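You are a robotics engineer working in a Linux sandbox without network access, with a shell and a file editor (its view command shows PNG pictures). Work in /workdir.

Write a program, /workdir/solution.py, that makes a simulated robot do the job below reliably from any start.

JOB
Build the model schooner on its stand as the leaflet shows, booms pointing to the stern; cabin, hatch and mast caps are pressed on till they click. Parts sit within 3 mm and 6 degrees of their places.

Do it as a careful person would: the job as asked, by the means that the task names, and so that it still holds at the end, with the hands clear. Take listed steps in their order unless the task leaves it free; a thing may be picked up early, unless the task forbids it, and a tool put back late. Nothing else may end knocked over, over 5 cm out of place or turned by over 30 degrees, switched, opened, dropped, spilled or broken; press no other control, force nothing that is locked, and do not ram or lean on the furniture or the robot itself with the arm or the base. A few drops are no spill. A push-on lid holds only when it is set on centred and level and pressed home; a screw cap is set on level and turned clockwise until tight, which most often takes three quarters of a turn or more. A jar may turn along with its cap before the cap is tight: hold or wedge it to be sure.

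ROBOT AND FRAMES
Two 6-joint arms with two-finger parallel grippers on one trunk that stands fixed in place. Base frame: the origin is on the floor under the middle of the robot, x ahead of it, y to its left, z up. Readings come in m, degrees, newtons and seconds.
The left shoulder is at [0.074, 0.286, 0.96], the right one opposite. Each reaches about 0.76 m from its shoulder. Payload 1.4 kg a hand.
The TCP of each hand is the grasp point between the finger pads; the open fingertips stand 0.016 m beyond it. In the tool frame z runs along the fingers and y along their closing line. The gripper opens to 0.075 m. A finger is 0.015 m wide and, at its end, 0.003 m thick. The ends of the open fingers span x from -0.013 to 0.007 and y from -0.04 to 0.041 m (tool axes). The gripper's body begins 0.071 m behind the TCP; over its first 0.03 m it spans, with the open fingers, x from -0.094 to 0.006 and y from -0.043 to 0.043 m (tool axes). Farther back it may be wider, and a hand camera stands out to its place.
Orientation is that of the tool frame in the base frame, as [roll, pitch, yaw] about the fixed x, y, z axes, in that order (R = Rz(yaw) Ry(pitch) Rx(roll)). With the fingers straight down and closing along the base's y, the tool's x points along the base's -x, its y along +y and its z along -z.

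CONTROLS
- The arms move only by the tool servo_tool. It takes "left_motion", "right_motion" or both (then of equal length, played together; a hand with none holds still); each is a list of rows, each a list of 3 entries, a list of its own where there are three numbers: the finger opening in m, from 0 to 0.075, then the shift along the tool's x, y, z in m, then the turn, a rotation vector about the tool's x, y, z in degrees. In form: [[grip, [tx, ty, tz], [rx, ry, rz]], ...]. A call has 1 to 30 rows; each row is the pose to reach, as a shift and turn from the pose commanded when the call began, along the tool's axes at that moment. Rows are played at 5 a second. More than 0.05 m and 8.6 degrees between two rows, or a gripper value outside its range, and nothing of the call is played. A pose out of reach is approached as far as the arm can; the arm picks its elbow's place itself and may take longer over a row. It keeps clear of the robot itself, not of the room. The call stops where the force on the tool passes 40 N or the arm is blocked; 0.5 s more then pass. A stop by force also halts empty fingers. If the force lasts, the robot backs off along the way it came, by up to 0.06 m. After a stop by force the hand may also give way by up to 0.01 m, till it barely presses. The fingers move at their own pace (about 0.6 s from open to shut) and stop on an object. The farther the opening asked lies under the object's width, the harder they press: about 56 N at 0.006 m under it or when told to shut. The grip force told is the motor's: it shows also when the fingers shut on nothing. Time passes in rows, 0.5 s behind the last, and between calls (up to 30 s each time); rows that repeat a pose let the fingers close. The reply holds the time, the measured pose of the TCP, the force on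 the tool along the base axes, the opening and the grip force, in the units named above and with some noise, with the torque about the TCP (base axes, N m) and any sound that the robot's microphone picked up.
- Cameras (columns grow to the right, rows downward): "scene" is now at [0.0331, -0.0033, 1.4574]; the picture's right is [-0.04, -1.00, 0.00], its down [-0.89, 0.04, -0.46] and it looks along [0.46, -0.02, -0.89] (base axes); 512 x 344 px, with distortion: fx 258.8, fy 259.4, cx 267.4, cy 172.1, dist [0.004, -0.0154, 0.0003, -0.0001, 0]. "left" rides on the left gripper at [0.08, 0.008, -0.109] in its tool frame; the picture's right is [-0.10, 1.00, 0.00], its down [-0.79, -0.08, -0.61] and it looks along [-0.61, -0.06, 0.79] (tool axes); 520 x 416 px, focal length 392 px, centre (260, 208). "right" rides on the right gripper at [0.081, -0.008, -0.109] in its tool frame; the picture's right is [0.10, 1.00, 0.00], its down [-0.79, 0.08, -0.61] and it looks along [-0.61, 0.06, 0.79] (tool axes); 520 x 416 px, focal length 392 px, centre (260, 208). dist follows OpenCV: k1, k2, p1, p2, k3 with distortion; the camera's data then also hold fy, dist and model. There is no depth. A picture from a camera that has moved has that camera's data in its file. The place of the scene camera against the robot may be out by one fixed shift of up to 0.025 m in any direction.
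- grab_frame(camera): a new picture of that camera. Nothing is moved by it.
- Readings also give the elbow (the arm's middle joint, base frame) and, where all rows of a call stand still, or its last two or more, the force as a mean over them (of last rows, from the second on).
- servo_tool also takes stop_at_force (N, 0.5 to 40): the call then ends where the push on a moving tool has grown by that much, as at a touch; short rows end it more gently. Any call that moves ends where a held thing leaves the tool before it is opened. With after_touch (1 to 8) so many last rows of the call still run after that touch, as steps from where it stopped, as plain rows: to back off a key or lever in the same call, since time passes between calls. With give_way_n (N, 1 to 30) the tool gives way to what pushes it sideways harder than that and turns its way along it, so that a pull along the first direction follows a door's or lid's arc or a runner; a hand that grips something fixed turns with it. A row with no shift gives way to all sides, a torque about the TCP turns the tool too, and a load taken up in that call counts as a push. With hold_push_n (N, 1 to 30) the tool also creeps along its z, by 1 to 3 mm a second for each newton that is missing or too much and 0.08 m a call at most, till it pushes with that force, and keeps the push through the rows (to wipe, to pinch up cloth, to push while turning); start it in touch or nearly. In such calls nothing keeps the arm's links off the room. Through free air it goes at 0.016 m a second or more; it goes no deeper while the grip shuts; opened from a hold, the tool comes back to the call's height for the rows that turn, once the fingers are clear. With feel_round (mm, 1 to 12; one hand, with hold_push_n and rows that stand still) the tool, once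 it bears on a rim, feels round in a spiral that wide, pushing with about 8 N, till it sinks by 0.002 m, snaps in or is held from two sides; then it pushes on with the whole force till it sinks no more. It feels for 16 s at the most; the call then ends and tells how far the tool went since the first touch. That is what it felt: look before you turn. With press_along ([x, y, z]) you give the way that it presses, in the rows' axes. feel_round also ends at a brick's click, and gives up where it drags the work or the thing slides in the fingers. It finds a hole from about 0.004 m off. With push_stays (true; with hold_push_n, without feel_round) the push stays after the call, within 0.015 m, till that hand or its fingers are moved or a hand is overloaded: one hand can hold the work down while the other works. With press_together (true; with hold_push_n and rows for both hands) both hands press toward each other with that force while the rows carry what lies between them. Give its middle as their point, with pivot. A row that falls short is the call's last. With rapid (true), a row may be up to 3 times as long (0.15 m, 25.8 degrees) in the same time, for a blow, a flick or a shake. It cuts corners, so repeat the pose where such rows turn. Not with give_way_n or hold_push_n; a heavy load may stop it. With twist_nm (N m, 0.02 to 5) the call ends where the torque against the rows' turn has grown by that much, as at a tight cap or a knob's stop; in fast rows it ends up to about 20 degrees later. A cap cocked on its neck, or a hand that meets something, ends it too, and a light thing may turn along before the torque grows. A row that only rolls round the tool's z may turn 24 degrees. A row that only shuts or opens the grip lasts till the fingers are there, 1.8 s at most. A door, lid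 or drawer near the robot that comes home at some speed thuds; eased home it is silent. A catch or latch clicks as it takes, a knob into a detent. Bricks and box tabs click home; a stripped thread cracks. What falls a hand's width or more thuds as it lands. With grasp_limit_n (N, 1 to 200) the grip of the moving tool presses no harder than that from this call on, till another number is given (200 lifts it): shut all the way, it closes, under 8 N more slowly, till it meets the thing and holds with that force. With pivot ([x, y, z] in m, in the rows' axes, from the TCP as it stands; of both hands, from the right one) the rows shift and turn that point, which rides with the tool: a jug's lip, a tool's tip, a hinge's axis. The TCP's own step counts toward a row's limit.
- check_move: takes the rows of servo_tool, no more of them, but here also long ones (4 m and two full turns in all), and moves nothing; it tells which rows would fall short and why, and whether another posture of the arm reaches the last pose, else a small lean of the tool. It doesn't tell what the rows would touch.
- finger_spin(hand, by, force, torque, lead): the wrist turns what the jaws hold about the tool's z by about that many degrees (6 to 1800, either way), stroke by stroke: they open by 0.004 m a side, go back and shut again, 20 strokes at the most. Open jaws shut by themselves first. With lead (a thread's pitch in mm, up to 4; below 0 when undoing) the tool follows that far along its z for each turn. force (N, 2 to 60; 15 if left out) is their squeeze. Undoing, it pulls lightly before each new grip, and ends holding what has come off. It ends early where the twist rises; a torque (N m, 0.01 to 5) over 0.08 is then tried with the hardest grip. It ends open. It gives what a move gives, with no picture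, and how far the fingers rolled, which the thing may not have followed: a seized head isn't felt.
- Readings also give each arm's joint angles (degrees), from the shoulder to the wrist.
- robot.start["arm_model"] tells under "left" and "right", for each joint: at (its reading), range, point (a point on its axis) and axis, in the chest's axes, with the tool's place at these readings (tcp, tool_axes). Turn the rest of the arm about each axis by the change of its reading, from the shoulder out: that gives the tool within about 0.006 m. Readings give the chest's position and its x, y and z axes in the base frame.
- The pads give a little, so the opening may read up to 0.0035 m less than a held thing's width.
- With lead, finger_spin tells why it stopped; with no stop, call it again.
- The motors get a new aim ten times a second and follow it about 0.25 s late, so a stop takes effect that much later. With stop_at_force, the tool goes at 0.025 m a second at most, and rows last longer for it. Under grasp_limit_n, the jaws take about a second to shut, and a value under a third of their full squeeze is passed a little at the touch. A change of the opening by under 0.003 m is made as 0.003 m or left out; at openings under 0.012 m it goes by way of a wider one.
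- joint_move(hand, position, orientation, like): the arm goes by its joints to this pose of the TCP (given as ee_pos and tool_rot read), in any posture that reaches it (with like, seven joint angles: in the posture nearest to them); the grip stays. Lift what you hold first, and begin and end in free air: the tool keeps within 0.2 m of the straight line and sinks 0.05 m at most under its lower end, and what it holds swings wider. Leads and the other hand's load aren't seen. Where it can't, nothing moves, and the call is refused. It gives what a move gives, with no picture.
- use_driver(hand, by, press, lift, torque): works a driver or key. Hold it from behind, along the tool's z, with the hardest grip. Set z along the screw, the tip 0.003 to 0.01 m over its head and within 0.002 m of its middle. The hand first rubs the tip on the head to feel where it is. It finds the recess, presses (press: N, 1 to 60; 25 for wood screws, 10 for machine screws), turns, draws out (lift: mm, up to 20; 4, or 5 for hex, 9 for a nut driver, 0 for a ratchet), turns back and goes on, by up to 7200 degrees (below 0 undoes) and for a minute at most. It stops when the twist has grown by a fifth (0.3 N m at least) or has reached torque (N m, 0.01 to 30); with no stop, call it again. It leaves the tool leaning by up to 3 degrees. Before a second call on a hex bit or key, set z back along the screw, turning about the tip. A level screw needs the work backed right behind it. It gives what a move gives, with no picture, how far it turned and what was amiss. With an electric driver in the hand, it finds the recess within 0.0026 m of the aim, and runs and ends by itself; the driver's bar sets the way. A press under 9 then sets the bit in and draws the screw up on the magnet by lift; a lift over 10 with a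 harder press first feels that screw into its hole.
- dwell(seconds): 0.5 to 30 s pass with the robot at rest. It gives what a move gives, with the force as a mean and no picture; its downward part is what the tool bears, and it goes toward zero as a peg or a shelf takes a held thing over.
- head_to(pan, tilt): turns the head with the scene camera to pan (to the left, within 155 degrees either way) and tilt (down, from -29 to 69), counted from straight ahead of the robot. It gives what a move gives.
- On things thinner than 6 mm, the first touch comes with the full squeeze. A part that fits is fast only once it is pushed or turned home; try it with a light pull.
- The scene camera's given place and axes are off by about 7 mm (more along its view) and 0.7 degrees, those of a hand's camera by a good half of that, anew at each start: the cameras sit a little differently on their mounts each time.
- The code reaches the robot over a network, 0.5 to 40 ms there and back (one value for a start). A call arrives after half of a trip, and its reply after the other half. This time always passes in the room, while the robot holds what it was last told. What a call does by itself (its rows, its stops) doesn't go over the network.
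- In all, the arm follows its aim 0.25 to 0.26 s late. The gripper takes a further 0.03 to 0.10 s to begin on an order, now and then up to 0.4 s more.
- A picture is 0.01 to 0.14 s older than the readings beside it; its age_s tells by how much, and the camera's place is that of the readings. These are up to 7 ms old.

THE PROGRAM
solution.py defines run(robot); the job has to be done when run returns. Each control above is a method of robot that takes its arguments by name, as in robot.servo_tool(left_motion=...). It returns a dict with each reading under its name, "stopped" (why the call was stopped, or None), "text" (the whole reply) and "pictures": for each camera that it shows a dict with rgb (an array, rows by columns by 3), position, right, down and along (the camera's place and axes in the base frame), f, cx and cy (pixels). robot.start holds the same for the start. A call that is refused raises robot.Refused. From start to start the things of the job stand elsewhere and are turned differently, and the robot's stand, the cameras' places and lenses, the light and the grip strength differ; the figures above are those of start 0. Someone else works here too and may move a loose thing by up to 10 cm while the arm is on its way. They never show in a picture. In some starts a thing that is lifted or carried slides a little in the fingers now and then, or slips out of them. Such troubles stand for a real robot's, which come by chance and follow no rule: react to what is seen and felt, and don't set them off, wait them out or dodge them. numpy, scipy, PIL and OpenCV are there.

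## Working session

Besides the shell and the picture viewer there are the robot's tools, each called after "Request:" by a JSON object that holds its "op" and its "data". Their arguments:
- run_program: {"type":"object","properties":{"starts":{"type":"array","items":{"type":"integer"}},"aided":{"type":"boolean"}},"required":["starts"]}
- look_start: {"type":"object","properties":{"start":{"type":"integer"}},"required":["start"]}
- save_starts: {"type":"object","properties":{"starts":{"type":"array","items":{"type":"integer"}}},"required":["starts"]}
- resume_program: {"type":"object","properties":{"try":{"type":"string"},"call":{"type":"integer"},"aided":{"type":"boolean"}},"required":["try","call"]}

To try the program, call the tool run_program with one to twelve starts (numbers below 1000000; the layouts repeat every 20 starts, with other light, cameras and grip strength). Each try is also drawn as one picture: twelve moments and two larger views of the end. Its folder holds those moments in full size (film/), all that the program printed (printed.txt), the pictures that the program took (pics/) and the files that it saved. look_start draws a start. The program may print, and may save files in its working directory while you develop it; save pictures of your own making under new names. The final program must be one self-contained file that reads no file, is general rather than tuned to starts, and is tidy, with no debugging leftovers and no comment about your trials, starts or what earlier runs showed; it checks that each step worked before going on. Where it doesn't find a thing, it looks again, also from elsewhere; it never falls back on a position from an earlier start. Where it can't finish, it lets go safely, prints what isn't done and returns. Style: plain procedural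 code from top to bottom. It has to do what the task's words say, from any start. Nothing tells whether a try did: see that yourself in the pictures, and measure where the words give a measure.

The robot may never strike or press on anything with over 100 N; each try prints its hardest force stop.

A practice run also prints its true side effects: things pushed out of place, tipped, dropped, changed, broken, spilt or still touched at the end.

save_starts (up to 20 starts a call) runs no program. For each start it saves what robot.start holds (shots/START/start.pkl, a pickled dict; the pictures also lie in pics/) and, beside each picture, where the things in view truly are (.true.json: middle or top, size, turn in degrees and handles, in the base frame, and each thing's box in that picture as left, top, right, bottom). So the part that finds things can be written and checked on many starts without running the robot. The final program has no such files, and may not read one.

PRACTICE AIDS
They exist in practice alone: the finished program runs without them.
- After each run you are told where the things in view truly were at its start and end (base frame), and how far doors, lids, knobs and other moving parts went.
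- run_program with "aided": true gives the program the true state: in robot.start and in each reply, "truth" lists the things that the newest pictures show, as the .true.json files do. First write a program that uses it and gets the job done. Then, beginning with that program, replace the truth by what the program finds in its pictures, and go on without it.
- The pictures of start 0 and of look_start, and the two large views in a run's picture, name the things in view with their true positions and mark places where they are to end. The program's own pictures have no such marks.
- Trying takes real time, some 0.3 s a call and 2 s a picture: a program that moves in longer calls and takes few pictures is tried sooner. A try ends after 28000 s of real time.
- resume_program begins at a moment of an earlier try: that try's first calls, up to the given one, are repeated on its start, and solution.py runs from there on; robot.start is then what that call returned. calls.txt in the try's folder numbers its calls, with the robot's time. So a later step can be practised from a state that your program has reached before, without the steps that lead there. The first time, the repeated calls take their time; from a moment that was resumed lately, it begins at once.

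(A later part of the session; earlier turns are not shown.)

```bash
cd /workdir; cat src/g_find.py
```

```text
# ---------------------------------------------------------------- finding things

BIG = ("stand", "red plank", "blue plank", "yellow plank", "tray", "deck", "keel", "leaflet", "white plank")
FLAT = (*PLANKS, "tray", "stand")
FACING = ("tray", "leaflet")
LOOK_ALIKES = ("cask", "helm", "cap")
AREA = np.array([(0.14, -0.72), (0.96, 0.72)])


def plan_view(eye, pitch):
    """A view from this place straight down on the whole table, with that much of it to a pixel."""
    view = Record(pose=frame(eye, np.diag([1, -1, -1])), focal=(eye[2] - TABLE) / pitch, blockers=[], pitch=pitch,
                  centre=np.array([eye[0] - AREA[0, 0], AREA[1, 1] - eye[1]]) / pitch, size=(np.ptp(AREA, axis=0) / pitch).astype(int))
    view.places = on_level(view, np.dstack(np.meshgrid(*map(np.arange, view.size))), TABLE)
    return view


MAP = plan_view(Z * 1000, 2 * MM)


def paint(image, view, points, value):
    """Fills the outline of these points in an image of the view."""
    points = points[(points - view.pose[:3, 3]) @ view.pose[:3, 2] > 0.015]
    if len(points):
        cv2.fillConvexPoly(image, cv2.convexHull(project(view, points).round().astype(np.int32)), value)
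    return image


def flat_tops():
    """The corners and the colour of each known top that a part may lie on, the lowest first."""
    tops = [(carry(pose_of(thing), thing.shape.solids[0].points), thing.shape.solids[0].colour) for thing in world.things if thing.name in FLAT]
    return sorted(tops, key=lambda top: top[0][:, 2].max())


def ground_map():
    heights = np.full(MAP.size[::-1], TABLE, np.float32)
    for corners, _ in flat_tops():
        paint(heights, MAP, corners, corners[:, 2].max())
    return np.dstack([MAP.places[..., :2], heights])


def coverage(view, places):
    """How well a hand's view shows each of these places, from 0 to 1."""
    free = np.ones(view.size[::-1], np.float32)
    free[[0, -1]] = free[:, [0, -1]] = 0
    for shape, pose in view.blockers:
        for solid in shape.solids[any(shape is SHAPES[name] for name in FLAT):]:
            paint(free, view, carry(pose, solid.points if shape.solids[1:] else shape.cloud), 0)
    rays = view.pose[:3, 3] - places
    distance = np.linalg.norm(rays, axis=-1)
    return (pixels_at(cv2.erode(free, np.ones((7, 7))), project(view, places))
            * np.clip((0.7 - distance) / 0.35, 0, 1) * np.clip((rays[..., 2] / distance - 0.35) / 0.35, 0, 1))


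def colour_heat(views, name):
    """For each cell of the map, how much a spot of the part's colours stands out there in these views."""
    shape = SHAPES[name]
    colours = np.array([solid.colour for solid in shape.solids])[shape.skin[:, 6].astype(int)]
    colours = [colour for colour in set(colours) if np.mean(colours == colour) > 0.15]
    places = ground_map() + Z * (0.04 if name == "large gaff" else 0.009)
    under = [(cv2.dilate(paint(np.zeros(MAP.size[::-1]), MAP, corners, 3), np.ones((9, 9))), colour) for corners, colour in flat_tops()]
    total, ground, weight = np.zeros((3, *MAP.size[::-1]), np.float32)
    for view in views:
        shown = coverage(view, places)
        cells = shown > 0
        pixels = pixels_at(view.image, project(view, places))[cells]
        own = sum(likeness(pixels, colour) for colour in colours)
        rest = likeness(pixels, "table") + likeness(pixels, "pale wood")
        for mask, colour in under:
            rest[mask[cells] > 0] += 3 * likeness(pixels[mask[cells] > 0], colour)
        total[cells] += shown[cells] * own / (own + rest + 0.02)
        ground[cells] += shown[cells] * rest / (own + rest + 0.02)
        weight += shown
    width = np.sort(np.ptp(shape.corners, axis=0))[1].clip(0, 0.03) / MAP.pitch
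    spot, round_it, on_table = (cv2.GaussianBlur(values, (0, 0), blur) / (cv2.GaussianBlur(weight, (0, 0), blur) + 0.3)
                                for values, blur in ((total, 0.3 * width), (total, 1.5 * width), (ground, 12)))
    return (spot - round_it) * np.clip(2 * on_table, 0.3, 1)


def yaws_for(name, count):
    yaws = wrap(np.arange(count) * 2 * np.pi / count)
    return yaws[abs(yaws) < 40 * DEG] if name in FACING else yaws


def outline_heat(view, name):
    """For each cell of the map, how well a big thing that stands there, turned in the best way, goes with the view."""
    shape, level = SHAPES[name], plan_view(view.pose[:3, 3], 3 * MM)
    pixels = project(view, level.places)
    shown = cv2.erode(np.float32(((pixels > 0) & (pixels < view.size)).all(2)), np.ones((5, 5)))
    image, half = pixels_at(view.image, pixels), int(1.6 * shape.radius / level.pitch) + 2
    for other, pose in view.blockers:
        if other is not SHAPES["tray"] and other is not SHAPES["leaflet"]:
            paint(shown, level, carry(pose, other.solids[0].points), 0)
    field = np.dstack([edge_field(image, 1.2), colour_share(image, shape.solids[0].colour)]) * cv2.erode(shown, np.ones((4, 4)))[..., None]
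    field = np.pad(field, ((half, half), (half, half), (0, 0)))
    place = on_level(level, np.argwhere(shown).mean(0)[::-1], TABLE) if shown.any() else level.places[0, 0]
    wide, heat = Record(**vars(level) | dict(centre=level.centre + 1000, size=level.size + 2000)), 0
    for yaw in yaws_for(name, 90):
        pose, kernel = resting(name, turn(Z * yaw), place), np.zeros((2 * half + 1, 2 * half + 1, 4), np.float32)
        edges, skin = visible_edges(shape, pose, wide), visible_skin(shape, pose, wide)[0]
        (u, v), (x, y) = (np.clip(p - project(wide, place) + half + 0.5, 0, 2 * half).astype(int).T for p in (edges.pixels, skin))
        a, b = edges.normals.T
        np.add.at(kernel[..., :3], (v, u), ([a * a - 0.3, 2 * a * b, b * b - 0.3] * edges.weights).T / (edges.weights.sum() + 1))
        np.add.at(kernel[..., 3], (y, x), 0.2 / max(len(skin), 1))
        heat = np.maximum(heat, cv2.matchTemplate(field, kernel, cv2.TM_CCORR))
    return pixels_at(heat, project(level, MAP.places))


def peaks_in(heat, count, apart):
    """The places of the highest peaks of a map."""
    places = []
    while len(places) < count and heat.max() > 0.04:
        places.append(MAP.places[tuple(peak_of(heat)[::-1])])
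        cv2.circle(heat, peak_of(heat), int(apart / MAP.pitch), 0, -1)
    return places


def grounds_near(place, name):
    """The levels that a part may rest on at this place."""
    u, v = project(MAP, place).astype(int)
    return [TABLE] if name in BIG else np.unique(ground_map()[max(v - 4, 0):v + 5, max(u - 4, 0):u + 5, 2].round(3))


def likely_poses(view, name, place, within):
    """The resting poses near a place whose edges and colours go best with the view."""
    shape, bare, found = SHAPES[name], Record(**vars(view) | dict(blockers=[])), []
    scale = view.focal / norm(view.pose[:3, 3] - place)
    reach, blur = int(within * scale) + 2, max(1.2, shape.radius * scale / 45)
    squares = windows(edge_field(view.image, blur), reach)
    shares = {colour: windows(colour_share(view.image, colour) - 0.4, reach) for colour in {solid.colour for solid in shape.solids}}
    for rest, ground in itertools.product(rests_of(name), grounds_near(place, name)):
        count = 1 if name in ROUND and abs(rest[2, 2]) > 0.999 else int(np.clip(2 * shape.radius * scale / blur, 24, 72))
        merits, poses = [], []
        for yaw in yaws_for(name, count):
            pose = resting(name, turn(Z * yaw) @ rest, np.array([*place[:2], ground]))
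            edges, (pixels, colours) = visible_edges(shape, pose, bare), visible_skin(shape, pose, bare)
            skip, middle = 1 + len(pixels) // 50, carry(pose, shape.centre)
            (u, v), colours = pixels[::skip].round().astype(int).T, colours[::skip]
            scores = edge_scores(squares, edges) - 0.12 * edges.weights.sum() + 0.2 * skip * sum(
                shares[colour][v[colours == colour], u[colours == colour]].sum((0, 1)) for colour in set(colours))
            merits.append(scores.max())
            poses.append(shifted(pose, on_level(view, project(view, middle) + peak_of(scores) - reach, middle[2]) - middle))
        tops = np.flatnonzero((merits >= np.roll(merits, 1)) & (merits >= np.roll(merits, -1)))
        found += [(merits[k], poses[k]) for k in sorted(tops, key=merits.__getitem__)[-2:]]
    return [pose for _, pose in sorted(found, key=lambda each: -each[0])[:8]]


def sunk_by(points, things):
    """How deep these points are in the things or in the table."""
    return -min([points[:, 2].min() - TABLE] + [clearance(shape, carry(inverse(pose), points)).min() for shape, pose in placed(things)])


def is_taken(name, pose):
    """Whether a known thing is in this place already."""
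    core = carry(pose, (SHAPES[name].skin[:, :3] + SHAPES[name].centre) / 2)
    return sunk_by(core, [thing for thing in world.things if name in BIG or thing.name not in FLAT]) > MM


def sightings(view, name, place, within):
    """Fits of a thing of this name near a place, the best first."""
    shape, doubt = SHAPES[name], spread((3, 3, 1 + 9 * (view.camera is world.head)), (0.7, 0.7, 6))
    fits = [rate(fit_shape(shape, pose, view, doubt, (3, 2, 2)), shape, view) for pose in likely_poses(view, name, place, within)]
    return sorted(fits, key=lambda fit: -fit.merit)


def candidates(views, name, wanted):
    """Fits of what looks most like a thing of this name in the wanted cells of the map, the best first."""
    fits, radius = [], SHAPES[name].radius
    for view in views:
        view.blockers = view.robot + placed(world.things)
    if name in BIG:
        for view in views:
            for place in peaks_in(outline_heat(view, name) * wanted, 3, 0.04):
                fits += sightings(view, name, place, 0.012)[:1]
    else:
        for place in peaks_in(colour_heat(views, name) * wanted, 6, np.clip(1.3 * radius, 0.015, 0.03)):
            shown = {view: coverage(view, place[None, None] + Z * 0.02).item() for view in views}
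            seen = [fit for view in sorted(views, key=shown.get)[-2:] if shown[view] > 0.3 * max(shown.values())
                    for fit in sightings(view, name, place, 0.008 + 0.5 * radius)[:1]]
            if seen:
                fits.append(max(seen, key=lambda fit: fit.merit))
                fits[-1].score = np.mean([fit.score for fit in seen]) - 0.1 * (len(seen) < 2)
    return sorted((fit for fit in fits if fit.score > 0.45 and not is_taken(name, fit.pose)), key=lambda fit: -fit.score)


def joint_fit(name, pose, views, leaning):
    """The pose near this one that suits all the views; a leaning thing may be tilted and raised."""
    shape, slack = SHAPES[name], spread(0.5, 0.5)
    doubt, guess = spread((3, 3, 4 if leaning else 0.5), (12, 12, 8) if leaning else (1.5, 1.5, 8)), pose
    for reaches in ((5, 3), (3, 2)):
        parts = [evidence(fit_shape(shape, pose, view, doubt, reaches), pose, slack) for view in views]
        information = np.linalg.inv(doubt) + sum(part[0] for part in parts)
        pose = nudged(pose, np.linalg.solve(information, sum(part[1] for part in parts) + np.linalg.solve(doubt, step_between(pose, guess))))
    fits = [rate(fit_shape(shape, pose, view, slack, (2,)), shape, view) for view in views]
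    support, score, merit, count = np.mean([(fit.support, fit.score, fit.merit, fit.count) for fit in fits], 0)
    unlikely = 0.04 * leaning + 25 * max(0, sunk_by(carry(pose, shape.cloud), world.things) - 1.2 * MM)
    return Record(name=name, pose=pose, doubt=np.linalg.inv(information) + slack, support=support, score=score, merit=merit - unlikely * count)


def inspect(name, pose):
    """Looks closely, from two sides, at what seems to be a thing in this pose, and takes note of what it is."""
    probe, views = Record(shape=SHAPES[name], local=pose, parent=None), []
    middle = middle_of(probe)
    for _ in range(2):
        arm = go_to_see([probe], middle, 0.18 + 1.2 * probe.shape.radius, [view.pose[:3, 3] for view in views], placed([probe]))
        views += [look(arm)] if arm else []
    names = [other for other in (LOOK_ALIKES if name in LOOK_ALIKES else [name]) if is_missing(other)]
    fits = [joint_fit(other, fit.pose, views, leaning) for other in names for view in views
            for fit in sightings(view, other, middle, 0.015)[:5] for leaning in (False, True)[:1 + (other not in FACING + ("stand",))]]
    fits = sorted((fit for fit in fits if not is_taken(fit.name, fit.pose)), key=lambda fit: -fit.merit)
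    say_fits(name, pose, fits, views)  #D
    if fits and fits[0].score > 0.6 and fits[0].support > 0.33:
        back = inverse(views[-1].pose)
        thing = add_thing(fits[0].name, back @ fits[0].pose, both(back[:3, :3]) @ fits[0].doubt @ both(back[:3, :3]).T, views[-1].camera)
        attach(thing, None)
        thing.socket = next((place for place in tray_stations(thing.name) if norm(step_between(pose_of(place), pose_of(thing))[:3]) < 0.004), None)
        thing.confirmed = True


def is_missing(name):
    return len(named(name)) < 1 + (name in ROUND)


def survey(wanted, most):
    """Pictures from the hands that together show the wanted cells of the map."""
    places, need, views = ground_map()[::12, ::12], wanted[::12, ::12].astype(float), []
    for arm in world.arms.values():
        reachable = np.linalg.norm(places - arm.parent.local[:3, 3], axis=2) < 0.8
        own, postures = need * reachable * (places[..., 1] * SIDE[arm.name] > -0.08), []
        while not load_of(arm) and len(postures) < most and own.sum() > 0.08 * wanted[::12, ::12].sum() / most + 1:
            targets = world.random.choice(places.reshape(-1, 3), 30, p=own.ravel() / own.sum())
            options = [q for target in targets for q in itertools.islice(view_postures(arm, target, 0.37, 40, 40), 2)]
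            posture = first_free(arm, sorted(options, key=lambda q: -(coverage(view_from(arm, q), places) * own).sum()))
            if posture is None:
                break
            left = 1 - 0.8 * coverage(view_from(arm, posture), places)
            own, need, postures = own * left, need * left, postures + [posture]
        while postures:
            arm.opening = OPEN
            travel(arm, postures.pop(span(np.array(postures), arm.q).argmin()))
            views.append(look(arm))
            say("survey", None, views[-1])  #D
    return views


def cells_near(things, distance):
    """The cells of the map within that distance of the area that these things span."""
    inside = paint(np.zeros(MAP.size[::-1], np.uint8), MAP, np.vstack([carry(pose, shape.corners) for shape, pose in placed(things)]), 1)
    return cv2.distanceTransform(1 - inside, cv2.DIST_L2, 5) * MAP.pitch <= distance


def find(names, views, wanted):
    """Finds the missing things of these names among what the views show of the wanted cells."""
    for name in names:
        for fit in candidates(views, name, wanted) if views and is_missing(name) else ():
            if is_missing(name) and not is_taken(name, fit.pose):
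                inspect(name, fit.pose)
```

```bash
cd /workdir; cat src/h_plan.py
```

```text
# ---------------------------------------------------------------- planning grips and the stations on a part's way

def plank_grips(name):
    """Planks are gripped across their top edges, best near the middle."""
    (_, (stern, length, beam), thickness, _, _) = PLANKS[name]
    return [(Y, beam * width, (stern + along * length, 0, thickness - 0.5), (span * length, 0, 0), cost)
            for along, span, width, cost in ((0.46, 0.13, 1, 0), (0.22, 0.06, 0.97, 1.5), (0.68, 0.05, 0.96, 1.5), (0.08, 0.06, 0.85, 3))]


def sleeve_grips():
    return [(turn(Z * angle * DEG) @ Y, 13.7, (0, 0, 42), (0, 0, 34), abs(angle) / 40) for angle in (0, -25, 25, -45, 45)]


# closing axis, width, middle and half sizes of the gripped patch, cost and, if it is limited, the range of the fingers' slant
GRIPS = {name: plank_grips(name) for name in PLANKS} | {
    "stand": [(turn(Z * angle * DEG) @ Y, 5.5, (0, 0, 65), (0, 0, 38), abs(angle) / 100) for angle in range(-75, 91, 15)],
    "cabin": [(Y, 33.5, (0, 0, 10), (10, 0, 7.8), 0), (X, 37.8, (0, 0, 10), (0, 10, 7.8), 0.1), (Z, 17.8, (0, 0, 8.9), (15, 14, 0), 0.3)],
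    "hatch": [(Y, 31.3, (0, 0, 7), (9, 0, 5.8), 0), (X, 27.5, (0, 0, 7), (0, 9, 5.8), 0), (Z, 12.8, (0, 0, 6.4), (12, 13, 0), 0.3)],
    "bowsprit": [(Y, 10.1, (0, 0, 5), (12, 0, 5), 0), (Y, 9.5, (34, 0, 5), (18, 0, 5), 1), (Z, 9.9, (31, 0, 5), (24, 3, 0), 0.5),
                 (X, 68, (22, 0, 5), (0, 3, 5), 1.5)],
    "cask": [(Y, 13.7, (0, 0, 8.5), (0, 0, 5), 0)],
    "helm": [(Y, 10.8, (0, 0, 8), (5.4, 0, 8), 0), (X, 14, (-1.6, 0, 9), (0, 5, 7), 0.6)],
    "mast": [(Y, 7.5, (0, 0, 85), (0, 0, 40), 0)],
    "jib": [(Y, 10.8, (0, 0, 13), (5.4, 0, 12), 0), (X, 10.8, (0, 0, 12), (0, 5.4, 11), 0.2), (Y, 2.2, (-4, 0, 52), (20, 0, 18), 0.5)]
    + [(X * side, 10.8, (0, 4.2 * side, 18), (0, 1.2, 6), 1, (-56, -45)) for side in (1, -1)],
    "small gaff": sleeve_grips(), "large gaff": sleeve_grips(),
    "cap": [(Y, 14.6, (0, 0, 6), (0, 0, 5.5), 0)],
}
GRIP_SETS = {}
FINGER_CORNERS = np.unique(FINGERS[1].corners, axis=0)
ROOMY, SLACK, HOVER, TRANSFER = 0.005, 0.008, 0.015, 3.0


def spins_of(name):
    """The turns about its own axis that leave a part looking the same."""
    count = 24 if name in ROUND else 2 if name in ("cabin", "hatch") else 1
    return np.array([frame(axes=turn(Z * 2 * np.pi * k / count)) for k in range(count)])


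def grip_family(shape, count, axis, width, middle, halves, slants=()):
    """Tool poses that pinch this patch and keep clear of the rest of the part, with how much they touch and where."""
    random = np.random.default_rng(2)
    patch = box(*(np.linspace(m - h, m + h, min(int(1.4 * h), 30) + 1) for m, h in zip(middle, halves))) * MM
    along = Rotation.from_rotvec(np.outer(random.uniform(*slants or (0, 360), count) * DEG, axis)).apply(X if axis[2] else -Z)
    across = np.outer(random.choice((1,) if slants else (-1, 1), count), axis)
    poses = np.tile(np.eye(4), (count, 1, 1))
    poses[:, :3, :3] = np.stack([np.cross(across, along), across, along], -1)
    on_pad = np.column_stack([random.uniform(-5, 6, count), np.zeros(count), 15.5 - 13 * random.random(count) ** 1.5]) * MM
    poses[:, :3, 3] = random.choice(patch, count) - (poses[:, :3, :3] @ on_pad[..., None])[..., 0]
    x, _, z = np.moveaxis((patch - poses[:, None, :3, 3]) @ poses[:, :3, :3], -1, 0) / MM
    touch = np.clip([(16 - z) / 4, (z + 11) / 4, (7 - x) / 2, (x + 5 + 0.3 * (16 - z)) / 2], 0, 1).prod(0) + 1e-9
    points = (shape.cloud[::2] - poses[:, None, :3, 3]) @ poses[:, :3, :3]
    free = np.array([clearance(PALM, each).min() > MM for each in points])
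    points[..., 1] = abs(points[..., 1]) - (width + 3) * MM / 2
    free &= [clearance(FINGERS[1], each[each[:, 1] > -MM]).min(initial=1) >= MM for each in points]
    shares = touch.sum(1) / np.percentile(touch.sum(1), 80)
    keep = free & (shares > 0.15)
    return poses[keep], shares[keep], (touch @ patch / touch.sum(1, keepdims=True))[keep]


def grips_of(name):
    """Many poses of the tool on a part, each with its width, the lines that the pads align, and a cost."""
    if name not in GRIP_SETS:
        shape, rows = SHAPES[name], []
        for axis, width, middle, halves, cost, *slants in GRIPS[name]:
            count = int((2000 if name in ROUND else 7000) / len(GRIPS[name]) ** 0.6)
            for pose, share, contact in zip(*grip_family(shape, count, axis, width, middle, halves, *slants)):
                off_centre = norm(np.cross(contact - shape.centre * (name in PLANKS, 0, 1), axis))
                rows.append((pose, width * MM, np.array(halves) > 0, cost + 3 * max(0, 1 - share) ** 2 + off_centre / 0.08))
        GRIP_SETS[name] = Record(**dict(zip(("poses", "widths", "lines", "costs"), map(np.array, zip(*rows)))))
    return GRIP_SETS[name]


def station(local, parent=None, depth=0.0, cost=0.0, final=False):
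    """A place for a part: on a flat top, or that deep in or on something."""
    return Record(local=local, parent=parent, depth=depth, cost=cost, final=final)


def strain(arm, tools):
    """A cost for coming near the joints' limits."""
    spare = leeway(arm, joints_for(arm.parent.local, tools))
    return np.where(spare.min(-1) > DEG, (np.maximum(0, 1 - spare / (20 * DEG)) ** 2).sum(-1), np.inf)


def yielding(arm, tools):
    """How far the wrist's joints, all together, give way to each newton that the fingertips press down with."""
    q = joints_for(arm.parent.local, tools)
    tips, pitch = tools[..., :3, 3] + tools[..., :3, 2] * 0.012, q[..., 1:4].sum(-1)
    root = (tools @ inverse(FLANGE))[..., :3, 3]
    ahead = np.stack([np.cos(q[..., 0]), np.sin(q[..., 0]), 0 * pitch], -1)
    out, aside = ((tips - root) * ahead).sum(-1), np.cross(ahead, tips - root)[..., 2]
    return np.hypot(out + WRIST * np.cos(pitch), aside) / STIFFNESS[3]


def rough_costs(arm, tools, widths, depth, obstacles, least):
    """The cost of each tool pose from the arm's reach and from how near the hand's corners come to things."""
    costs = np.maximum(strain(arm, tools), strain(arm, tools + np.outer(np.eye(4)[2] * (depth + HOVER if depth else 0.004), np.eye(4)[3])))
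    index = np.flatnonzero(np.isfinite(costs))
    finger = FINGER_CORNERS + Y * (widths[index, None, None] + SLACK) / 2
    body = np.tile(np.vstack([PALM.corners, CAMERA_STALK[arm.name].corners]), (len(index), 1, 1))
    points = np.hstack([finger, finger * (1, -1, 1), body]) @ tools[index, :3, :3].transpose(0, 2, 1) + tools[index, None, :3, 3]
    room = points[..., 2] - TABLE
    for (shape, pose), low, high in zip(obstacles.bodies, obstacles.low, obstacles.high):
        if len(index) and (np.maximum(low - tools[0, :3, 3], tools[0, :3, 3] - high) < 0.2).all():
            near = ((points > low - ROOMY) & (points < high + ROOMY)).all(2) & (room.min(1, keepdims=True) > least)
            room[near] = np.minimum(room[near], clearance(shape, carry(inverse(pose), points[near])))
    tips, rest = room[:, :2 * len(FINGER_CORNERS)].min(1), room[:, 2 * len(FINGER_CORNERS):].min(1)
    costs[index] += np.where((tips > 1.6 * least) & (rest > 3 * least), 0.3 * (1 + tools[index, 2, 2]) + 2.5 * np.maximum(0, 1 - tips / 0.005) ** 2
                             + np.maximum(0, 1 - rest / 0.02) ** 2, np.inf)
    return costs


def room_at(arm, tool, opening, obstacles, enough=ROOMY):
    q = reach(arm, tool)
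    return -1 if q is None else gap(arm_bodies(arm, q, opening), obstacles, enough, floor=0)


def examine(arm, shape, pose, tool, width, depth, obstacles, least=MM, slack=SLACK):
    """Whether a grip is free at a station: the least room that it has, and the way out for the empty hand."""
    itself, opening = boxed([([(shape, pose)], 0)]), min(OPEN, width + slack)
    room = room_at(arm, tool, opening, obstacles)
    for height in np.arange(depth + HOVER, 0, -0.03) if depth else ():
        room = room if room < least else min(room, room_at(arm, shifted(tool, Z * height), width, obstacles))
    for way in (-tool[:3, 2], unit(Z - tool[:3, 2]), Z) if room >= least else ():
        rooms = [room]
        for length in np.arange(0.012, 0.13, 0.012):
            out = shifted(tool, way * length)
            own = room_at(arm, out, opening, itself, 0.012)
            rooms.append(room_at(arm, out, opening, obstacles) if own > least else -1)
            if rooms[-1] < least:
                break
            if length > 0.03 and own >= 0.012:
                return Record(room=min(rooms), out=way * length)
    return None


def cheapest_route(costs, stations, legs):
    """The cheapest chain of up to that many transfers from the first station to a final one."""
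    values, tables = np.array([0 if each.final else np.inf for each in stations]), []
    for _ in range(legs):
        arrivals = costs + (values + [each.cost for each in stations])[:, None]
        arrivals[0] = np.inf
        totals = costs + arrivals.min(0) + TRANSFER
        tables.append((totals.argmin(1), arrivals))
        values = np.where([each.final for each in stations], 0, totals.min(1))
    route, here = [], 0
    for choices, arrivals in tables[::-1]:
        if np.isfinite(values[0]) and not stations[here].final:
            route.append((here, choices[here], arrivals[:, choices[here]].argmin()))
            here = route[-1][2]
    return values[0], route


def plan_route(thing, stations, legs, worst=np.inf):
    """The first transfer of the best route over these stations, or None. Grips are checked only as they are chosen."""
    grips, spins, arms = grips_of(thing.name), spins_of(thing.name), list(world.arms.values())
    held = thing.parent in arms
    if held:
        own = dict(poses=inverse(thing.local), widths=thing.width, lines=grips.lines[0], costs=0)
        grips = Record(**{key: np.concatenate([[value], getattr(grips, key)[:None if legs > 1 else 0]]) for key, value in own.items()})
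    count, checked = len(grips.poses), {}
    needed = np.where(held & (np.arange(count) == 0), 0, MM)
    obstacles = [obstacles_for(arm, [thing], PARKED) for arm in arms]
    poses = np.array([pose_of(each) @ spins for each in stations])
    costs = np.array([[np.hstack([rough_costs(arm, pose @ grips.poses, grips.widths, each.depth, around, MM * (not held)) + grips.costs / 2
                                  for arm, around in zip(arms, obstacles)]) for pose in spun] for spun, each in zip(poses, stations)])
    for cost, spun, each in zip(costs, poses, stations):
        if each.depth and thing.name in CLICKING:
            cost += [np.hstack([100 * yielding(arm, pose @ grips.poses) for arm in arms]) for pose in spun]
    if held:
        costs[0] = np.inf
        costs[0, 0, arms.index(thing.parent) * count] = 0
        checked[0, 0, arms.index(thing.parent) * count] = None
    least = costs.min(1)
    for _ in range(1500):
        value, route = cheapest_route(least, stations, legs)
        if not value < worst:
            return None
        keys = [(n, costs[n, :, column].argmin(), column) for start, column, end in route for n in (start, end)]
        if all(key in checked for key in keys):
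            hand, index = divmod(keys[0][2], count)
            to = Record(**vars(stations[route[0][2]]))
            to.local = to.local @ spins[keys[1][1]]
            return Record(arm=arms[hand], grip=grips.poses[index], width=grips.widths[index], lines=grips.lines[index], value=value,
                          spin=spins[keys[0][1]], to=to, out=checked[keys[1]].out, way=[stations[end] for _, _, end in route])
        for n, spin, column in set(keys) - set(checked):
            hand, index = divmod(column, count)
            pose, grip = poses[n, spin], grips.poses[index]
            found = checked[n, spin, column] = examine(arms[hand], thing.shape, pose, pose @ grip, grips.widths[index],
                                                       stations[n].depth, obstacles[hand], needed[index])
            costs[n, spin, column] += 0.6 * (1 - found.room / ROOMY) ** 2 if found else np.inf
            if not found:
                alike = abs((grips.poses - grip)[:, :3] * (1, 1, 1, 25)).max((1, 2)) < 0.17
                costs[n, spin, hand * count + np.flatnonzero(alike)] += 0.15
            least[n] = costs[n].min(0)
    return None


HULL = make_shape([(np.vstack([box((-134, 100), (-42, 42), (0, 100)), box((168,), (-3, 3), (0, 100))]), "black")], step=6)


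def is_loose(thing):
    return thing.name not in ("tray", "leaflet", "stand") and thing not in world.fitted.values()


def apart(one, two, enough):
    """The distance between two (shape, pose) pairs, up to what is enough."""
    return gap([one], boxed([([two], 0)]), enough, floor=0)


def in_the_yard(name, pose, site, share=1.0):
    """Whether a thing lying there is in the way of the ship, or too near it to be picked up."""
    margin = share * (0.014 if name in PLANKS else 0.04)
    return apart((SHAPES[name], pose), (SHAPES["stand"] if name in ("keel", "red plank") else HULL, site), margin) < margin


def free_stations(thing, count, final=False):
    """Places on the table and on the tray, clear of other things, where the part can be put down."""
    tray, shape, found = named("tray")[0], thing.shape, []
    others = [other for other in world.things if other is not thing and other is not tray]
    obstacles, tray_pose = boxed([(placed(others), 0), (world.fixtures.values(), 0.03)]), pose_of(tray)
    pits = carry(tray_pose, np.array([(*hole[:2], 0) for hole in TRAY_HOLES + TRAY_PINS]) * MM)
    rests = [rest for rest in rests_of(thing.name) if thing.name != "cask" or rest[2, 2] < 0.9]
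    for _ in range(40 * count):
        x, y, yaw = world.random.uniform((0.2, -0.55, 0), (0.56, 0.5, 2 * np.pi))
        pose = resting(thing.name, turn(Z * yaw) @ rests[len(found) % len(rests)], np.array([x, y, TABLE]))
        points = carry(pose, shape.cloud)
        if (points[:, :2] @ world.table[:, :2].T + world.table[:, 2]).max() > 0 or in_the_yard(thing.name, pose, world.site):
            continue
        if clearance(tray.shape, carry(inverse(tray_pose), points * (1, 1, 0) + Z * (TABLE + 0.012))).max() < -0.008:
            pose = shifted(pose, Z * (TRAY_TOP - TABLE))
            room = np.linalg.norm(points[:, None, :2] - pits[:, :2], axis=2).min() + 0.008
        else:
            room = apart((shape, pose), (tray.shape, tray_pose), 0.05)
        room = min(room, gap([(shape, pose)], obstacles, 0.05, floor=0))
        if room > (0.016 if thing.name in PLANKS else 0.025):
            found.append(station(pose, cost=max(0, 1 - room / 0.05) * 2, final=final))
            if len(found) == count:
                break
    return found


def turns_of(name):
    """The turns, in degrees, with which a part can sit in or on a socket."""
    return (0, 90, 180, 270) if name in ("helm", "bowsprit", "jib") else (0, -50, 50) if "gaff" in name else (0,)


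def tray_stations(name):
    """The holes or pins of the tray that take this part, with each way that it can be turned there."""
    places = TRAY_PINS if "gaff" in name else [hole[:2] for hole in TRAY_HOLES if hole[2] == BORES.get(name)]
    depth = 27 * MM if "gaff" in name else -SHAPES[name].corners[:, 2].min()
    return [station(frame((x * MM, y * MM, 0), turn(Z * (angle - 90) * DEG)), tray, depth, 1.5)
            for tray in named("tray") for angle in turns_of(name) for x, y in places]


def seat_stations(seat):
    """The seat, and for a part that can sit there turned wrongly, those ways as stations on its way."""
    name, base, place, depth, _ = SEATS[seat]
    base = world.fitted.get(base) or named("stand")[0]
    return [station(frame(np.array(place) * MM, turn(Z * angle * DEG)), base, depth * MM, 1.5 * (angle != 0), angle == 0)
            for angle in turns_of(name)]


def has_room(thing, place):
    around = boxed([(placed(other for other in world.things if other not in (thing, place.parent) and other.name not in FLAT), 0)])
    return all(gap([(thing.shape, shifted(pose_of(place), Z * height))], around, 0.004) >= 0.004 for height in (0.005, place.depth + HOVER))


def route_to(thing, stations):
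    """The first transfer toward a final one of these stations: straight there if that is easy, else by way of others."""
    start = [station(pose_of(thing), depth=thing.socket.depth if thing.socket else 0)]
    direct = plan_route(thing, start + [each for each in stations if each.final], 1)
    if direct and direct.value < 2.2 * TRANSFER:
        return direct
    stations = [each for each in stations + tray_stations(thing.name) if each.final or has_room(thing, each)]
    for count in (24, 80):
        roundabout = plan_route(thing, start + stations + free_stations(thing, count), 3, direct.value - 1 if direct else np.inf)
        if roundabout or direct:
            return roundabout or direct
    return None


def plan_drag(thing, shift):
    """An arm and a pose of its shut fingers on top of the thing from which they can drag it that far, or None."""
    pose, options = pose_of(thing), []
    tops = carry(pose, thing.shape.skin[thing.shape.skin[:, 3:6] @ pose[2, :3] > 0.7, :3])
    top = tops[(np.linalg.norm((tops - middle_of(thing))[:, :2], axis=1) - 3 * tops[:, 2]).argmin()]
    for arm in world.arms.values():
        for yaw, tilt, roll in world.random.uniform(-1, 1, (500, 3)) * (np.pi, 60 * DEG, 25 * DEG):
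            tool = fingertips_on(top, turn(Z * yaw) @ turn(Y * tilt) @ turn(X * roll) @ DOWN)
            cost = max(strain(arm, shifted(tool, step)) for step in (Z * 0.01, shift - Z * 0.003))
            options.append((cost + tilt ** 2 + 2 * roll ** 2, len(options), arm, tool))
    return first_clear(thing, options, (shift / 2, shift))


def plan_press(thing):
    """An arm and a pose of its shut fingers from which they can press straight down on the thing, or None."""
    top, options = carry(pose_of(thing), Z * thing.shape.corners[:, 2].max()), []
    for arm in world.arms.values():
        for yaw, tilt, roll in world.random.uniform(-1, 1, (500, 3)) * (np.pi, 40 * DEG, 10 * DEG):
            tool = fingertips_on(top, turn(Z * yaw) @ turn(Y * tilt) @ turn(X * roll) @ DOWN)
            options.append((strain(arm, tool) + 30 * yielding(arm, tool) + tilt ** 2 + 6 * roll ** 2, len(options), arm, tool))
    return first_clear(thing, options, (Z * 0,))


def fingertips_on(point, axes):
    """The pose of the tool, turned that way, in which the lowest spot of its shut fingertips is at the point."""
    tips = np.array([(7, 0, 16), (-5, 0, 16)]) * MM @ axes.T
    return frame(point - np.average(tips, 0, np.exp(-(tips[:, 2] - tips[:, 2].min()) / MM)), axes)


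def first_clear(thing, options, steps):
    """The cheapest of these arms and tool poses on a thing whose hand has room at each step from there and on its way in."""
    for cost, _, arm, tool in sorted(options)[:150]:
        obstacles = obstacles_for(arm, [thing], PARKED)
        low = carry(tool, np.vstack([PALM.corners, CAMERA_STALK[arm.name].corners]))[:, 2].min()
        if np.isfinite(cost) and low > TABLE + 0.008 and all(
                room_at(arm, shifted(tool, step), 0, obstacles) >= 0.004 for step in (*steps, Z * 0.01, way_off(tool))):
            return arm, tool
    return None


def way_off(tool):
    return Z * 0.012 - tool[:3, 2] * 0.025
```

```bash
cd /workdir; cat src/i_work.py
```

```text
# ---------------------------------------------------------------- picking up and putting down

def shove_of(thing):
    """The slip of a thing that has been pushed over the table."""
    return thing, spread((6, 6, 0.1), (0.1, 0.1, 3 if thing.name in BIG else 10)), frame(middle_of(thing))


def slide_of(thing):
    """The slip of a held thing between the pads."""
    return thing, spread((4, 0.4, 4), (1, 6, 1)), pose_of(thing.parent) @ frame(Z * 0.008)


def widest_opening(arm, thing, tool, width):
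    """The widest opening with which the hand is about as free as with the least one, and its way out; or None."""
    obstacles, options = obstacles_for(arm, [thing], PARKED), []
    for slack in (SLACK, 0.014, 0.024):
        found = examine(arm, thing.shape, pose_of(thing), tool, width, 0, obstacles, -0.5 * MM, slack)
        if found:
            options.append((min(found.room, 0.003) + 0.03 * slack, slack, (min(OPEN, width + slack), found.out)))
    return max(options)[2] if options else None


def shun(thing, grip):
    """Makes grips like this one less welcome from now on."""
    grips = grips_of(thing.name)
    grips.costs += 1.0 * (abs((grips.poses - grip)[:, :3] * (1, 1, 1, 25)).max((1, 2)) < 0.3)


def hover_over(thing, plan):
    """Brings the open fingers before a thing and makes sure that it is there. Returns their way out."""
    arm, seen = plan.arm, thing.confirmed
    for stage in range(3):
        tool = pose_of(thing) @ plan.grip
        room = widest_opening(arm, thing, tool, plan.width)
        if not room:
            raise Trouble("no room for the fingers at the " + thing.name)
        arm.opening, out = room
        if stage == 2:
            break
        if stage == 0 or norm(step_between(pose_of(arm), shifted(tool, out))[:3]) > 0.012:
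            travel(arm, joints_or_trouble(arm, shifted(tool, out)))
        if stage == 1:
            run_in(arm, shifted(tool, out - unit(out) * 0.01), unit(out) * 0.01)
        view = look(arm, shove_of(thing))
        say("hover", thing, view)  #D
        seen |= shows(view, thing)
    thing.confirmed, thing.misses = False, 2 * (not seen)
    if not seen:
        raise Trouble("the %s isn't where it was" % thing.name)
    return out


def note_grip(arm, thing, plan):
    """The part rides on the hand now, centred between the pads and turned as they press it."""
    tool = pose_of(arm)
    attach(thing, arm)
    loosen(thing, spread((0.4, 3, 0.4), (3, 1.5, 3)), tool @ frame(Z * 0.008))
    pose, across = pose_of(thing), tool[:3, 1]
    contact = carry(pose @ plan.grip, Z * 0.008)
    rows = [(*across, *np.cross(contact - pose[:3, 3], across), (tool[:3, 3] - contact) @ across)] / np.array(0.2 * MM)
    lines = [(0, 0, 0, *np.cross(line, across), -line @ across) for line in pose[:3, :3].T[plan.lines]]
    rows = np.vstack([rows, np.array(lines) / ((2 if thing.name in PLANKS else 0.8) * DEG)])
    learn(thing, arm, rows[:, :6].T @ rows[:, :6], rows[:, :6].T @ rows[:, 6])
    thing.width, thing.pinched, thing.out = plan.width, arm.width, plan.out


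def grasp(thing, plan):
    """Shuts the fingers on a thing and checks that they hold it. Returns the way that they came in."""
    arm = plan.arm
    park(other_arm(arm))
    thing.local = thing.local @ plan.spin
    out = hover_over(thing, plan)
    tool = pose_of(thing) @ plan.grip
    for attempt in range(3):
        glide(arm, shifted(tool, unit(out) * 0.009), 0.006)
        q = glide(arm, tool, 0.003)
        log("  grip miss", step_between(pose_of(arm), tool)[:3] * 1000)  #D
        if norm(step_between(pose_of(arm), tool)[:3]) < 1.3 * MM:
            break
        note_trim(arm, q)
    opening = arm.opening
    set_opening(arm, 0)
    log("  width", round(arm.width * 1000, 1), "of", round(plan.width * 1000, 1), "moved", step_between(tool, pose_of(arm))[:3] * 1000)  #D
    if not -4.5 * MM < arm.width - plan.width < 1.5 * MM:
        set_opening(arm, opening)
        glide(arm, shifted(tool, out))
        shun(thing, plan.grip)
        thing.misses = 2
        raise Trouble("the fingers missed the " + thing.name)
    note_grip(arm, thing, plan)
    return out


def lift(thing, out=Z * HOVER):
    """Takes a held thing straight up, out of its socket or off its ground; at the end of the arm's reach by the way that the hand came."""
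    arm, socket = thing.parent, thing.socket
    rise = Z * (HOVER + (socket.depth - max(0, height_over(thing, socket)) if socket else 0))
    goal = shifted(pose_of(arm), rise if socket or reach(arm, shifted(pose_of(arm), rise)) is not None else 0.7 * out)
    for force in (0, 2, 5, 10):
        glide(arm, goal, 0.004, Z * force)
        if pose_of(arm)[2, 3] > goal[2, 3] - 0.007:
            thing.socket = None
            return
    let_go(thing, socket)
    raise Trouble("the %s doesn't come free" % thing.name)


def check_hold(thing):
    arm = thing.parent
    if arm.width < thing.pinched - max(2 * MM, 0.25 * thing.pinched) or thing.misses >= 4:
        note_loss(thing)
        raise Trouble("the %s has slipped out of the fingers" % thing.name)


def let_go(thing, socket):
    """Takes the strain off the arm, opens the fingers and draws them away."""
    arm = thing.parent
    arm.trim = np.zeros(6)
    play(arm, [arm.q] * 2)
    tool, thing.socket = pose_of(arm), socket
    attach(thing, socket and socket.parent)
    opening, out = widest_opening(arm, thing, tool, thing.width) or (min(OPEN, thing.width + SLACK), thing.out)
    set_opening(arm, opening)
    loosen(thing, spread(1.0, 2))
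    glide(arm, shifted(tool, out), 0.006)
    arm.opening = min(OPEN, opening + 0.012)


def tool_for(thing, place, height):
    """The tool's pose with the held part that high over a station."""
    pose = pose_of(place)
    return shifted(pose, (pose[:3, 2] if place.depth else Z) * height) @ inverse(thing.local)


def bring_over(thing, place, height):
    """Carries a held part to that height over a station and sees how it sits in the fingers."""
    arm = thing.parent
    park(other_arm(arm))
    travel(arm, joints_or_trouble(arm, tool_for(thing, place, height)))
    view = look(arm, *map(shove_of, named("stand")), slide_of(thing))
    say("over", thing, view, place.parent or thing)  #D
    check_hold(thing)
    if room_at(arm, tool_for(thing, place, 0), thing.width, obstacles_for(arm)) < -1.5 * MM:
        raise Trouble("the %s doesn't go there as it is held" % thing.name)


def put_down(thing, place):
    arm = thing.parent
    bring_over(thing, place, HOVER)
    run_in(arm, tool_for(thing, place, 0.007), Z * 0.008)
    for below in (1.5, 4):
        glide(arm, tool_for(thing, place, -below * MM), 0.002)
        if step_between(pose_of(place), pose_of(thing))[2] < 0.5 * MM:
            break
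    log("  put", step_between(pose_of(place), pose_of(thing)) * (1000, 1000, 1000, 57, 57, 57))  #D
    let_go(thing, None)
    reset(thing, None, shifted(pose_of(place), step_between(pose_of(place), pose_of(thing))[:3] * (1, 1, 0)), spread((2, 2, 0.3), (0.5, 0.5, 3)))
    view = look(arm, shove_of(thing))
    say("put down", thing, view)  #D
    thing.misses = 0 if shows(view, thing) else 2


# ---------------------------------------------------------------- fitting

def entry_points(thing):
    """Where a part first meets its seat, in its own frame."""
    return np.array([(0, 0, thing.shape.corners[:, 2].min())] + [(STERN_PIN * MM, 0, 0)] * (thing.name in PLANKS))


def offsets_from(thing, place):
    return carry(inverse(pose_of(place)) @ pose_of(thing), entry_points(thing)) - entry_points(thing)


def height_over(thing, place):
    return offsets_from(thing, place)[:, 2].max()


def beside(thing, place):
    """How far a part's entry is from its station's line."""
    return np.linalg.norm(offsets_from(thing, place)[:, :2], axis=1).max()


def slide(thing, place, height, pace, force=0.0):
    """Moves a held part along its station's line to that height, pushing down with that force."""
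    arm, start = thing.parent, height_over(thing, place)
    heights = np.linspace(start, height, math.ceil(abs(height - start) / pace) + 1)[1:]
    play(arm, [joints_for(arm.parent.local, tool_for(thing, place, each)) for each in (*heights, height)], -Z * force)


def post_watcher(thing, place, out):
    """Brings the other hand's camera to where it shows a held part and its seat from the side. Returns all arms that see them."""
    arm = thing.parent
    tools = tool_for(thing, place, 0), shifted(tool_for(thing, place, 0), out)
    avoid = [body for tool in tools for body in arm_bodies(arm, joints_for(arm.parent.local, tool))]
    target = carry(pose_of(thing), entry_points(thing).mean(0))
    watcher = go_to_see([thing, place.parent], target, 0.22, [pose_of(arm.camera)[:3, 3]], avoid, [other_arm(arm)])
    return [watcher, arm] if watcher else [arm]


def watch(thing, place, eyes):
    """Sees where a held part and its seat are; either may have moved."""
    views = [look(eye, *map(shove_of, named("stand")), slide_of(thing)) for eye in eyes]
    for view in views: say(view.camera.parent.name, thing, view, place.parent)  #D
    log("  seen", offsets_from(thing, place).ravel() * 1000 - [0, 0, place.depth * 1000] * len(entry_points(thing)))  #D
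    check_hold(thing)
    if named("stand")[0].misses >= 3:
        raise Trouble("the stand isn't where it was")


def line_up(thing, place, eyes):
    """Holds a part just over its station, as well in line as the arm can."""
    arm = thing.parent
    for _ in range(3):
        for _ in range(2):
            run_in(arm, tool_for(thing, place, place.depth + 0.006), Z * 0.009)
            log("  run in", round(beside(thing, place) * 1000, 1), round((height_over(thing, place) - place.depth) * 1000, 1))  #D
            if beside(thing, place) < 0.6 * MM:
                break
        before = tool_for(thing, place, place.depth)
        if eyes:
            watch(thing, place, eyes)
        if norm(step_between(before, tool_for(thing, place, place.depth))[:3]) < 0.8 * MM and beside(thing, place) < 1.0 * MM:
            break


def enter(thing, place, eyes):
    """Pecks at the hole or pin with a held part, first where it is seen and then round that place, till it goes in."""
    for attempt in range(14):
        radius, angle = 0.55 * MM * max(0, attempt - 1) ** 0.5, 2.4 * attempt
        trial = Record(**vars(place))
        trial.local = place.local @ frame(turn(Z * angle) @ X * radius, turn(Z * radius * world.random.normal() * 6 * (thing.name in PLANKS)))
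        line_up(thing, trial, eyes if attempt % 3 == 0 else [])
        thing.socket = place
        for force in (0, 2.5):
            slide(thing, trial, place.depth - 0.009, 0.0015, force)
            log("  peck", attempt, force, offsets_from(thing, place).ravel() * 1000 - [0, 0, place.depth * 1000] * len(entry_points(thing)))  #D
            if height_over(thing, place) < place.depth - 0.005:
                break
        watch(thing, place, eyes)
        if height_over(thing, place) < place.depth - 0.0045 and beside(thing, place) < 2.5 * MM:
            return
        lift(thing)
    raise Trouble("the %s doesn't go in" % thing.name)


def push_home(thing, place):
    """Slides a held part that has entered down to its seat, with more force where it sticks."""
    stuck = 0
    while stuck < 3:
        height = height_over(thing, place)
        slide(thing, place, max(height - 0.025, -2 * MM), 0.004 if height > 0.03 else 0.002, 1.0 + 3 * stuck)
        log("  down", stuck, offsets_from(thing, place).ravel() * 1000)  #D
        if height_over(thing, place) < (0.3 + stuck) * MM:
            break
        stuck = stuck + 1 if height_over(thing, place) > height - 0.004 else 0


def press(arm, clicks):
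    """Presses the fingertips down where they are, harder and harder, till one more click has been heard than that."""
    q, arm.trim, last = arm.q, np.zeros(6), 0
    for force in (7, 11, 15, 19, 23, 27, 31):
        if world.clicks == clicks:
            play(arm, [q] * 4, -np.outer(np.linspace(last, force, 4), Z))
            log("  press", force, step_between(tool_at(arm, q), pose_of(arm))[:3] * 1000, world.robot.log[-1]["reply"][arm.name + "_force"])  #D
            last = force
    play(arm, [q] * 4, -np.outer(np.linspace(last, 0, 4), Z))


def seat_and_let_go(thing, place):
    """Pushes a held part home; one that has to click is pressed till it does."""
    arm, clicks = thing.parent, world.clicks
    try:
        push_home(thing, place)
        if thing.name in CLICKING and height_over(thing, place) < 0.006:
            press(arm, clicks)
    finally:
        thing.clicked = world.clicks > clicks
        if load_of(arm):
            let_go(thing, place)


def error_of(thing, place):
    """How far a part is from its station, in distance and in turn."""
    error = min((step_between(pose_of(place) @ spin, pose_of(thing)) for spin in spins_of(thing.name)), key=lambda step: norm(step[3:]))
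    return norm(error[:3]), norm(error[3:5] if thing.name in ROUND else error[3:])


def is_in_line(thing, place):
    """Whether a part is in or on its station already, so that pushing and turning it will do."""
    return (thing.socket is not None and beside(thing, place) < 3 * MM and height_over(thing, place) < place.depth - 0.003
            and error_of(thing, place)[1] < (70 if "gaff" in thing.name else 25) * DEG)


def transfer(thing, stations):
    """Moves a part to a final one of these stations, if need be by way of others. Returns the arms that saw it arrive."""
    for _ in range(5):
        held = thing.parent in world.arms.values()
        plan = route_to(thing, stations)
        if not plan:
            raise NoRoute("there is no way to move the " + thing.name)
        log(thing.name, plan.arm.name, "legs", len(plan.way), "value", round(plan.value, 1), "width", round(plan.width * 1000, 1), "tilt", round(np.degrees(np.arccos(-(pose_of(thing) @ plan.spin @ plan.grip)[2, 2]))), "to", pose_of(plan.to)[:3, 3] * 1000)  #D
        stations, final = stations + [each for each in plan.way if not each.final], plan.to.final
        if not held:
            lift(thing, grasp(thing, plan))
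            view = look(plan.arm, slide_of(thing))
            say("lifted", thing, view)  #D
            check_hold(thing)
            plan = plan_route(thing, [station(pose_of(thing)), Record(**vars(plan.to) | dict(final=True))], 1)
            if not plan:
                continue
        thing.out, eyes = plan.out, [plan.arm]
        if plan.to.depth:
            bring_over(thing, plan.to, plan.to.depth + HOVER)
            eyes = post_watcher(thing, plan.to, plan.out)
            watch(thing, plan.to, eyes[:-1])
            enter(thing, plan.to, eyes)
            seat_and_let_go(thing, plan.to)
        else:
            put_down(thing, plan.to)
        if final:
            return eyes
        if thing.misses >= 2:
            break
    raise Trouble("the %s hasn't got to its place" % thing.name)


def adjust(thing, place):
    """Takes hold of a part that is in line with its seat and pushes and turns it home."""
    plan = plan_route(thing, [station(pose_of(thing)), station(place.local, place.parent, final=True)], 1)
    if not plan:
        raise Trouble("the %s can't be gripped where it sits" % thing.name)
    log("adjust", thing.name, plan.arm.name, np.array(error_of(thing, place)) * (1000, 57))  #D
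    grasp(thing, plan)
    place = Record(**vars(place) | dict(local=place.local @ min(spins_of(thing.name), key=lambda spin: norm(
        step_between(pose_of(place) @ spin, pose_of(thing))[3:]))))
    glide(plan.arm, tool_for(thing, place, max(0, height_over(thing, place)) + MM), 0.003)
    seat_and_let_go(thing, place)
    return [plan.arm]


def touch(thing, plan, action):
    """Sets the shut fingertips on a thing, lets them act there and takes them away."""
    if not plan:
        raise Trouble("the fingertips can't get at the " + thing.name)
    arm, grip = plan[0], inverse(pose_of(thing)) @ plan[1]
    park(other_arm(arm))
    arm.opening = 0.03
    travel(arm, joints_or_trouble(arm, shifted(plan[1], way_off(plan[1]))))
    view = look(arm, shove_of(named("stand")[0] if thing.socket else thing))
    say("touch", thing, view)  #D
    set_opening(arm, 0)
    for _ in range(2):
        run_in(arm, shifted(pose_of(thing) @ grip, Z * 0.005), Z * 0.006)
    glide(arm, shifted(pose_of(thing) @ grip, -Z * 0.003), 0.002)
    log("  touched", step_between(pose_of(thing) @ grip, pose_of(arm))[:3] * 1000)  #D
    try:
        action(arm)
    finally:
        glide(arm, shifted(pose_of(arm), way_off(pose_of(arm))), 0.006)
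        arm.opening = 0.03
    return [arm]


def press_on(thing):
    clicks = world.clicks
    eyes = touch(thing, plan_press(thing), lambda arm: press(arm, clicks))
    thing.clicked = world.clicks > clicks
    return eyes


def drag(thing, shift, plan):
    """Presses the fingertips lightly on a thing and slides it over the table."""
    def pull(arm):
        start = pose_of(arm)
        glide(arm, start, push=-Z * 3)
        glide(arm, shifted(start, shift), 0.004, unit(shift) * 1.5 - Z * 3)
        log("  dragged", step_between(start, pose_of(arm))[:3] * 1000, shift * 1000)  #D
        thing.local = shifted(thing.local, step_between(start, pose_of(arm))[:3] * (1, 1, 0))
        loosen(*shove_of(thing))

    touch(thing, plan, pull)
    thing.misses = 2
```

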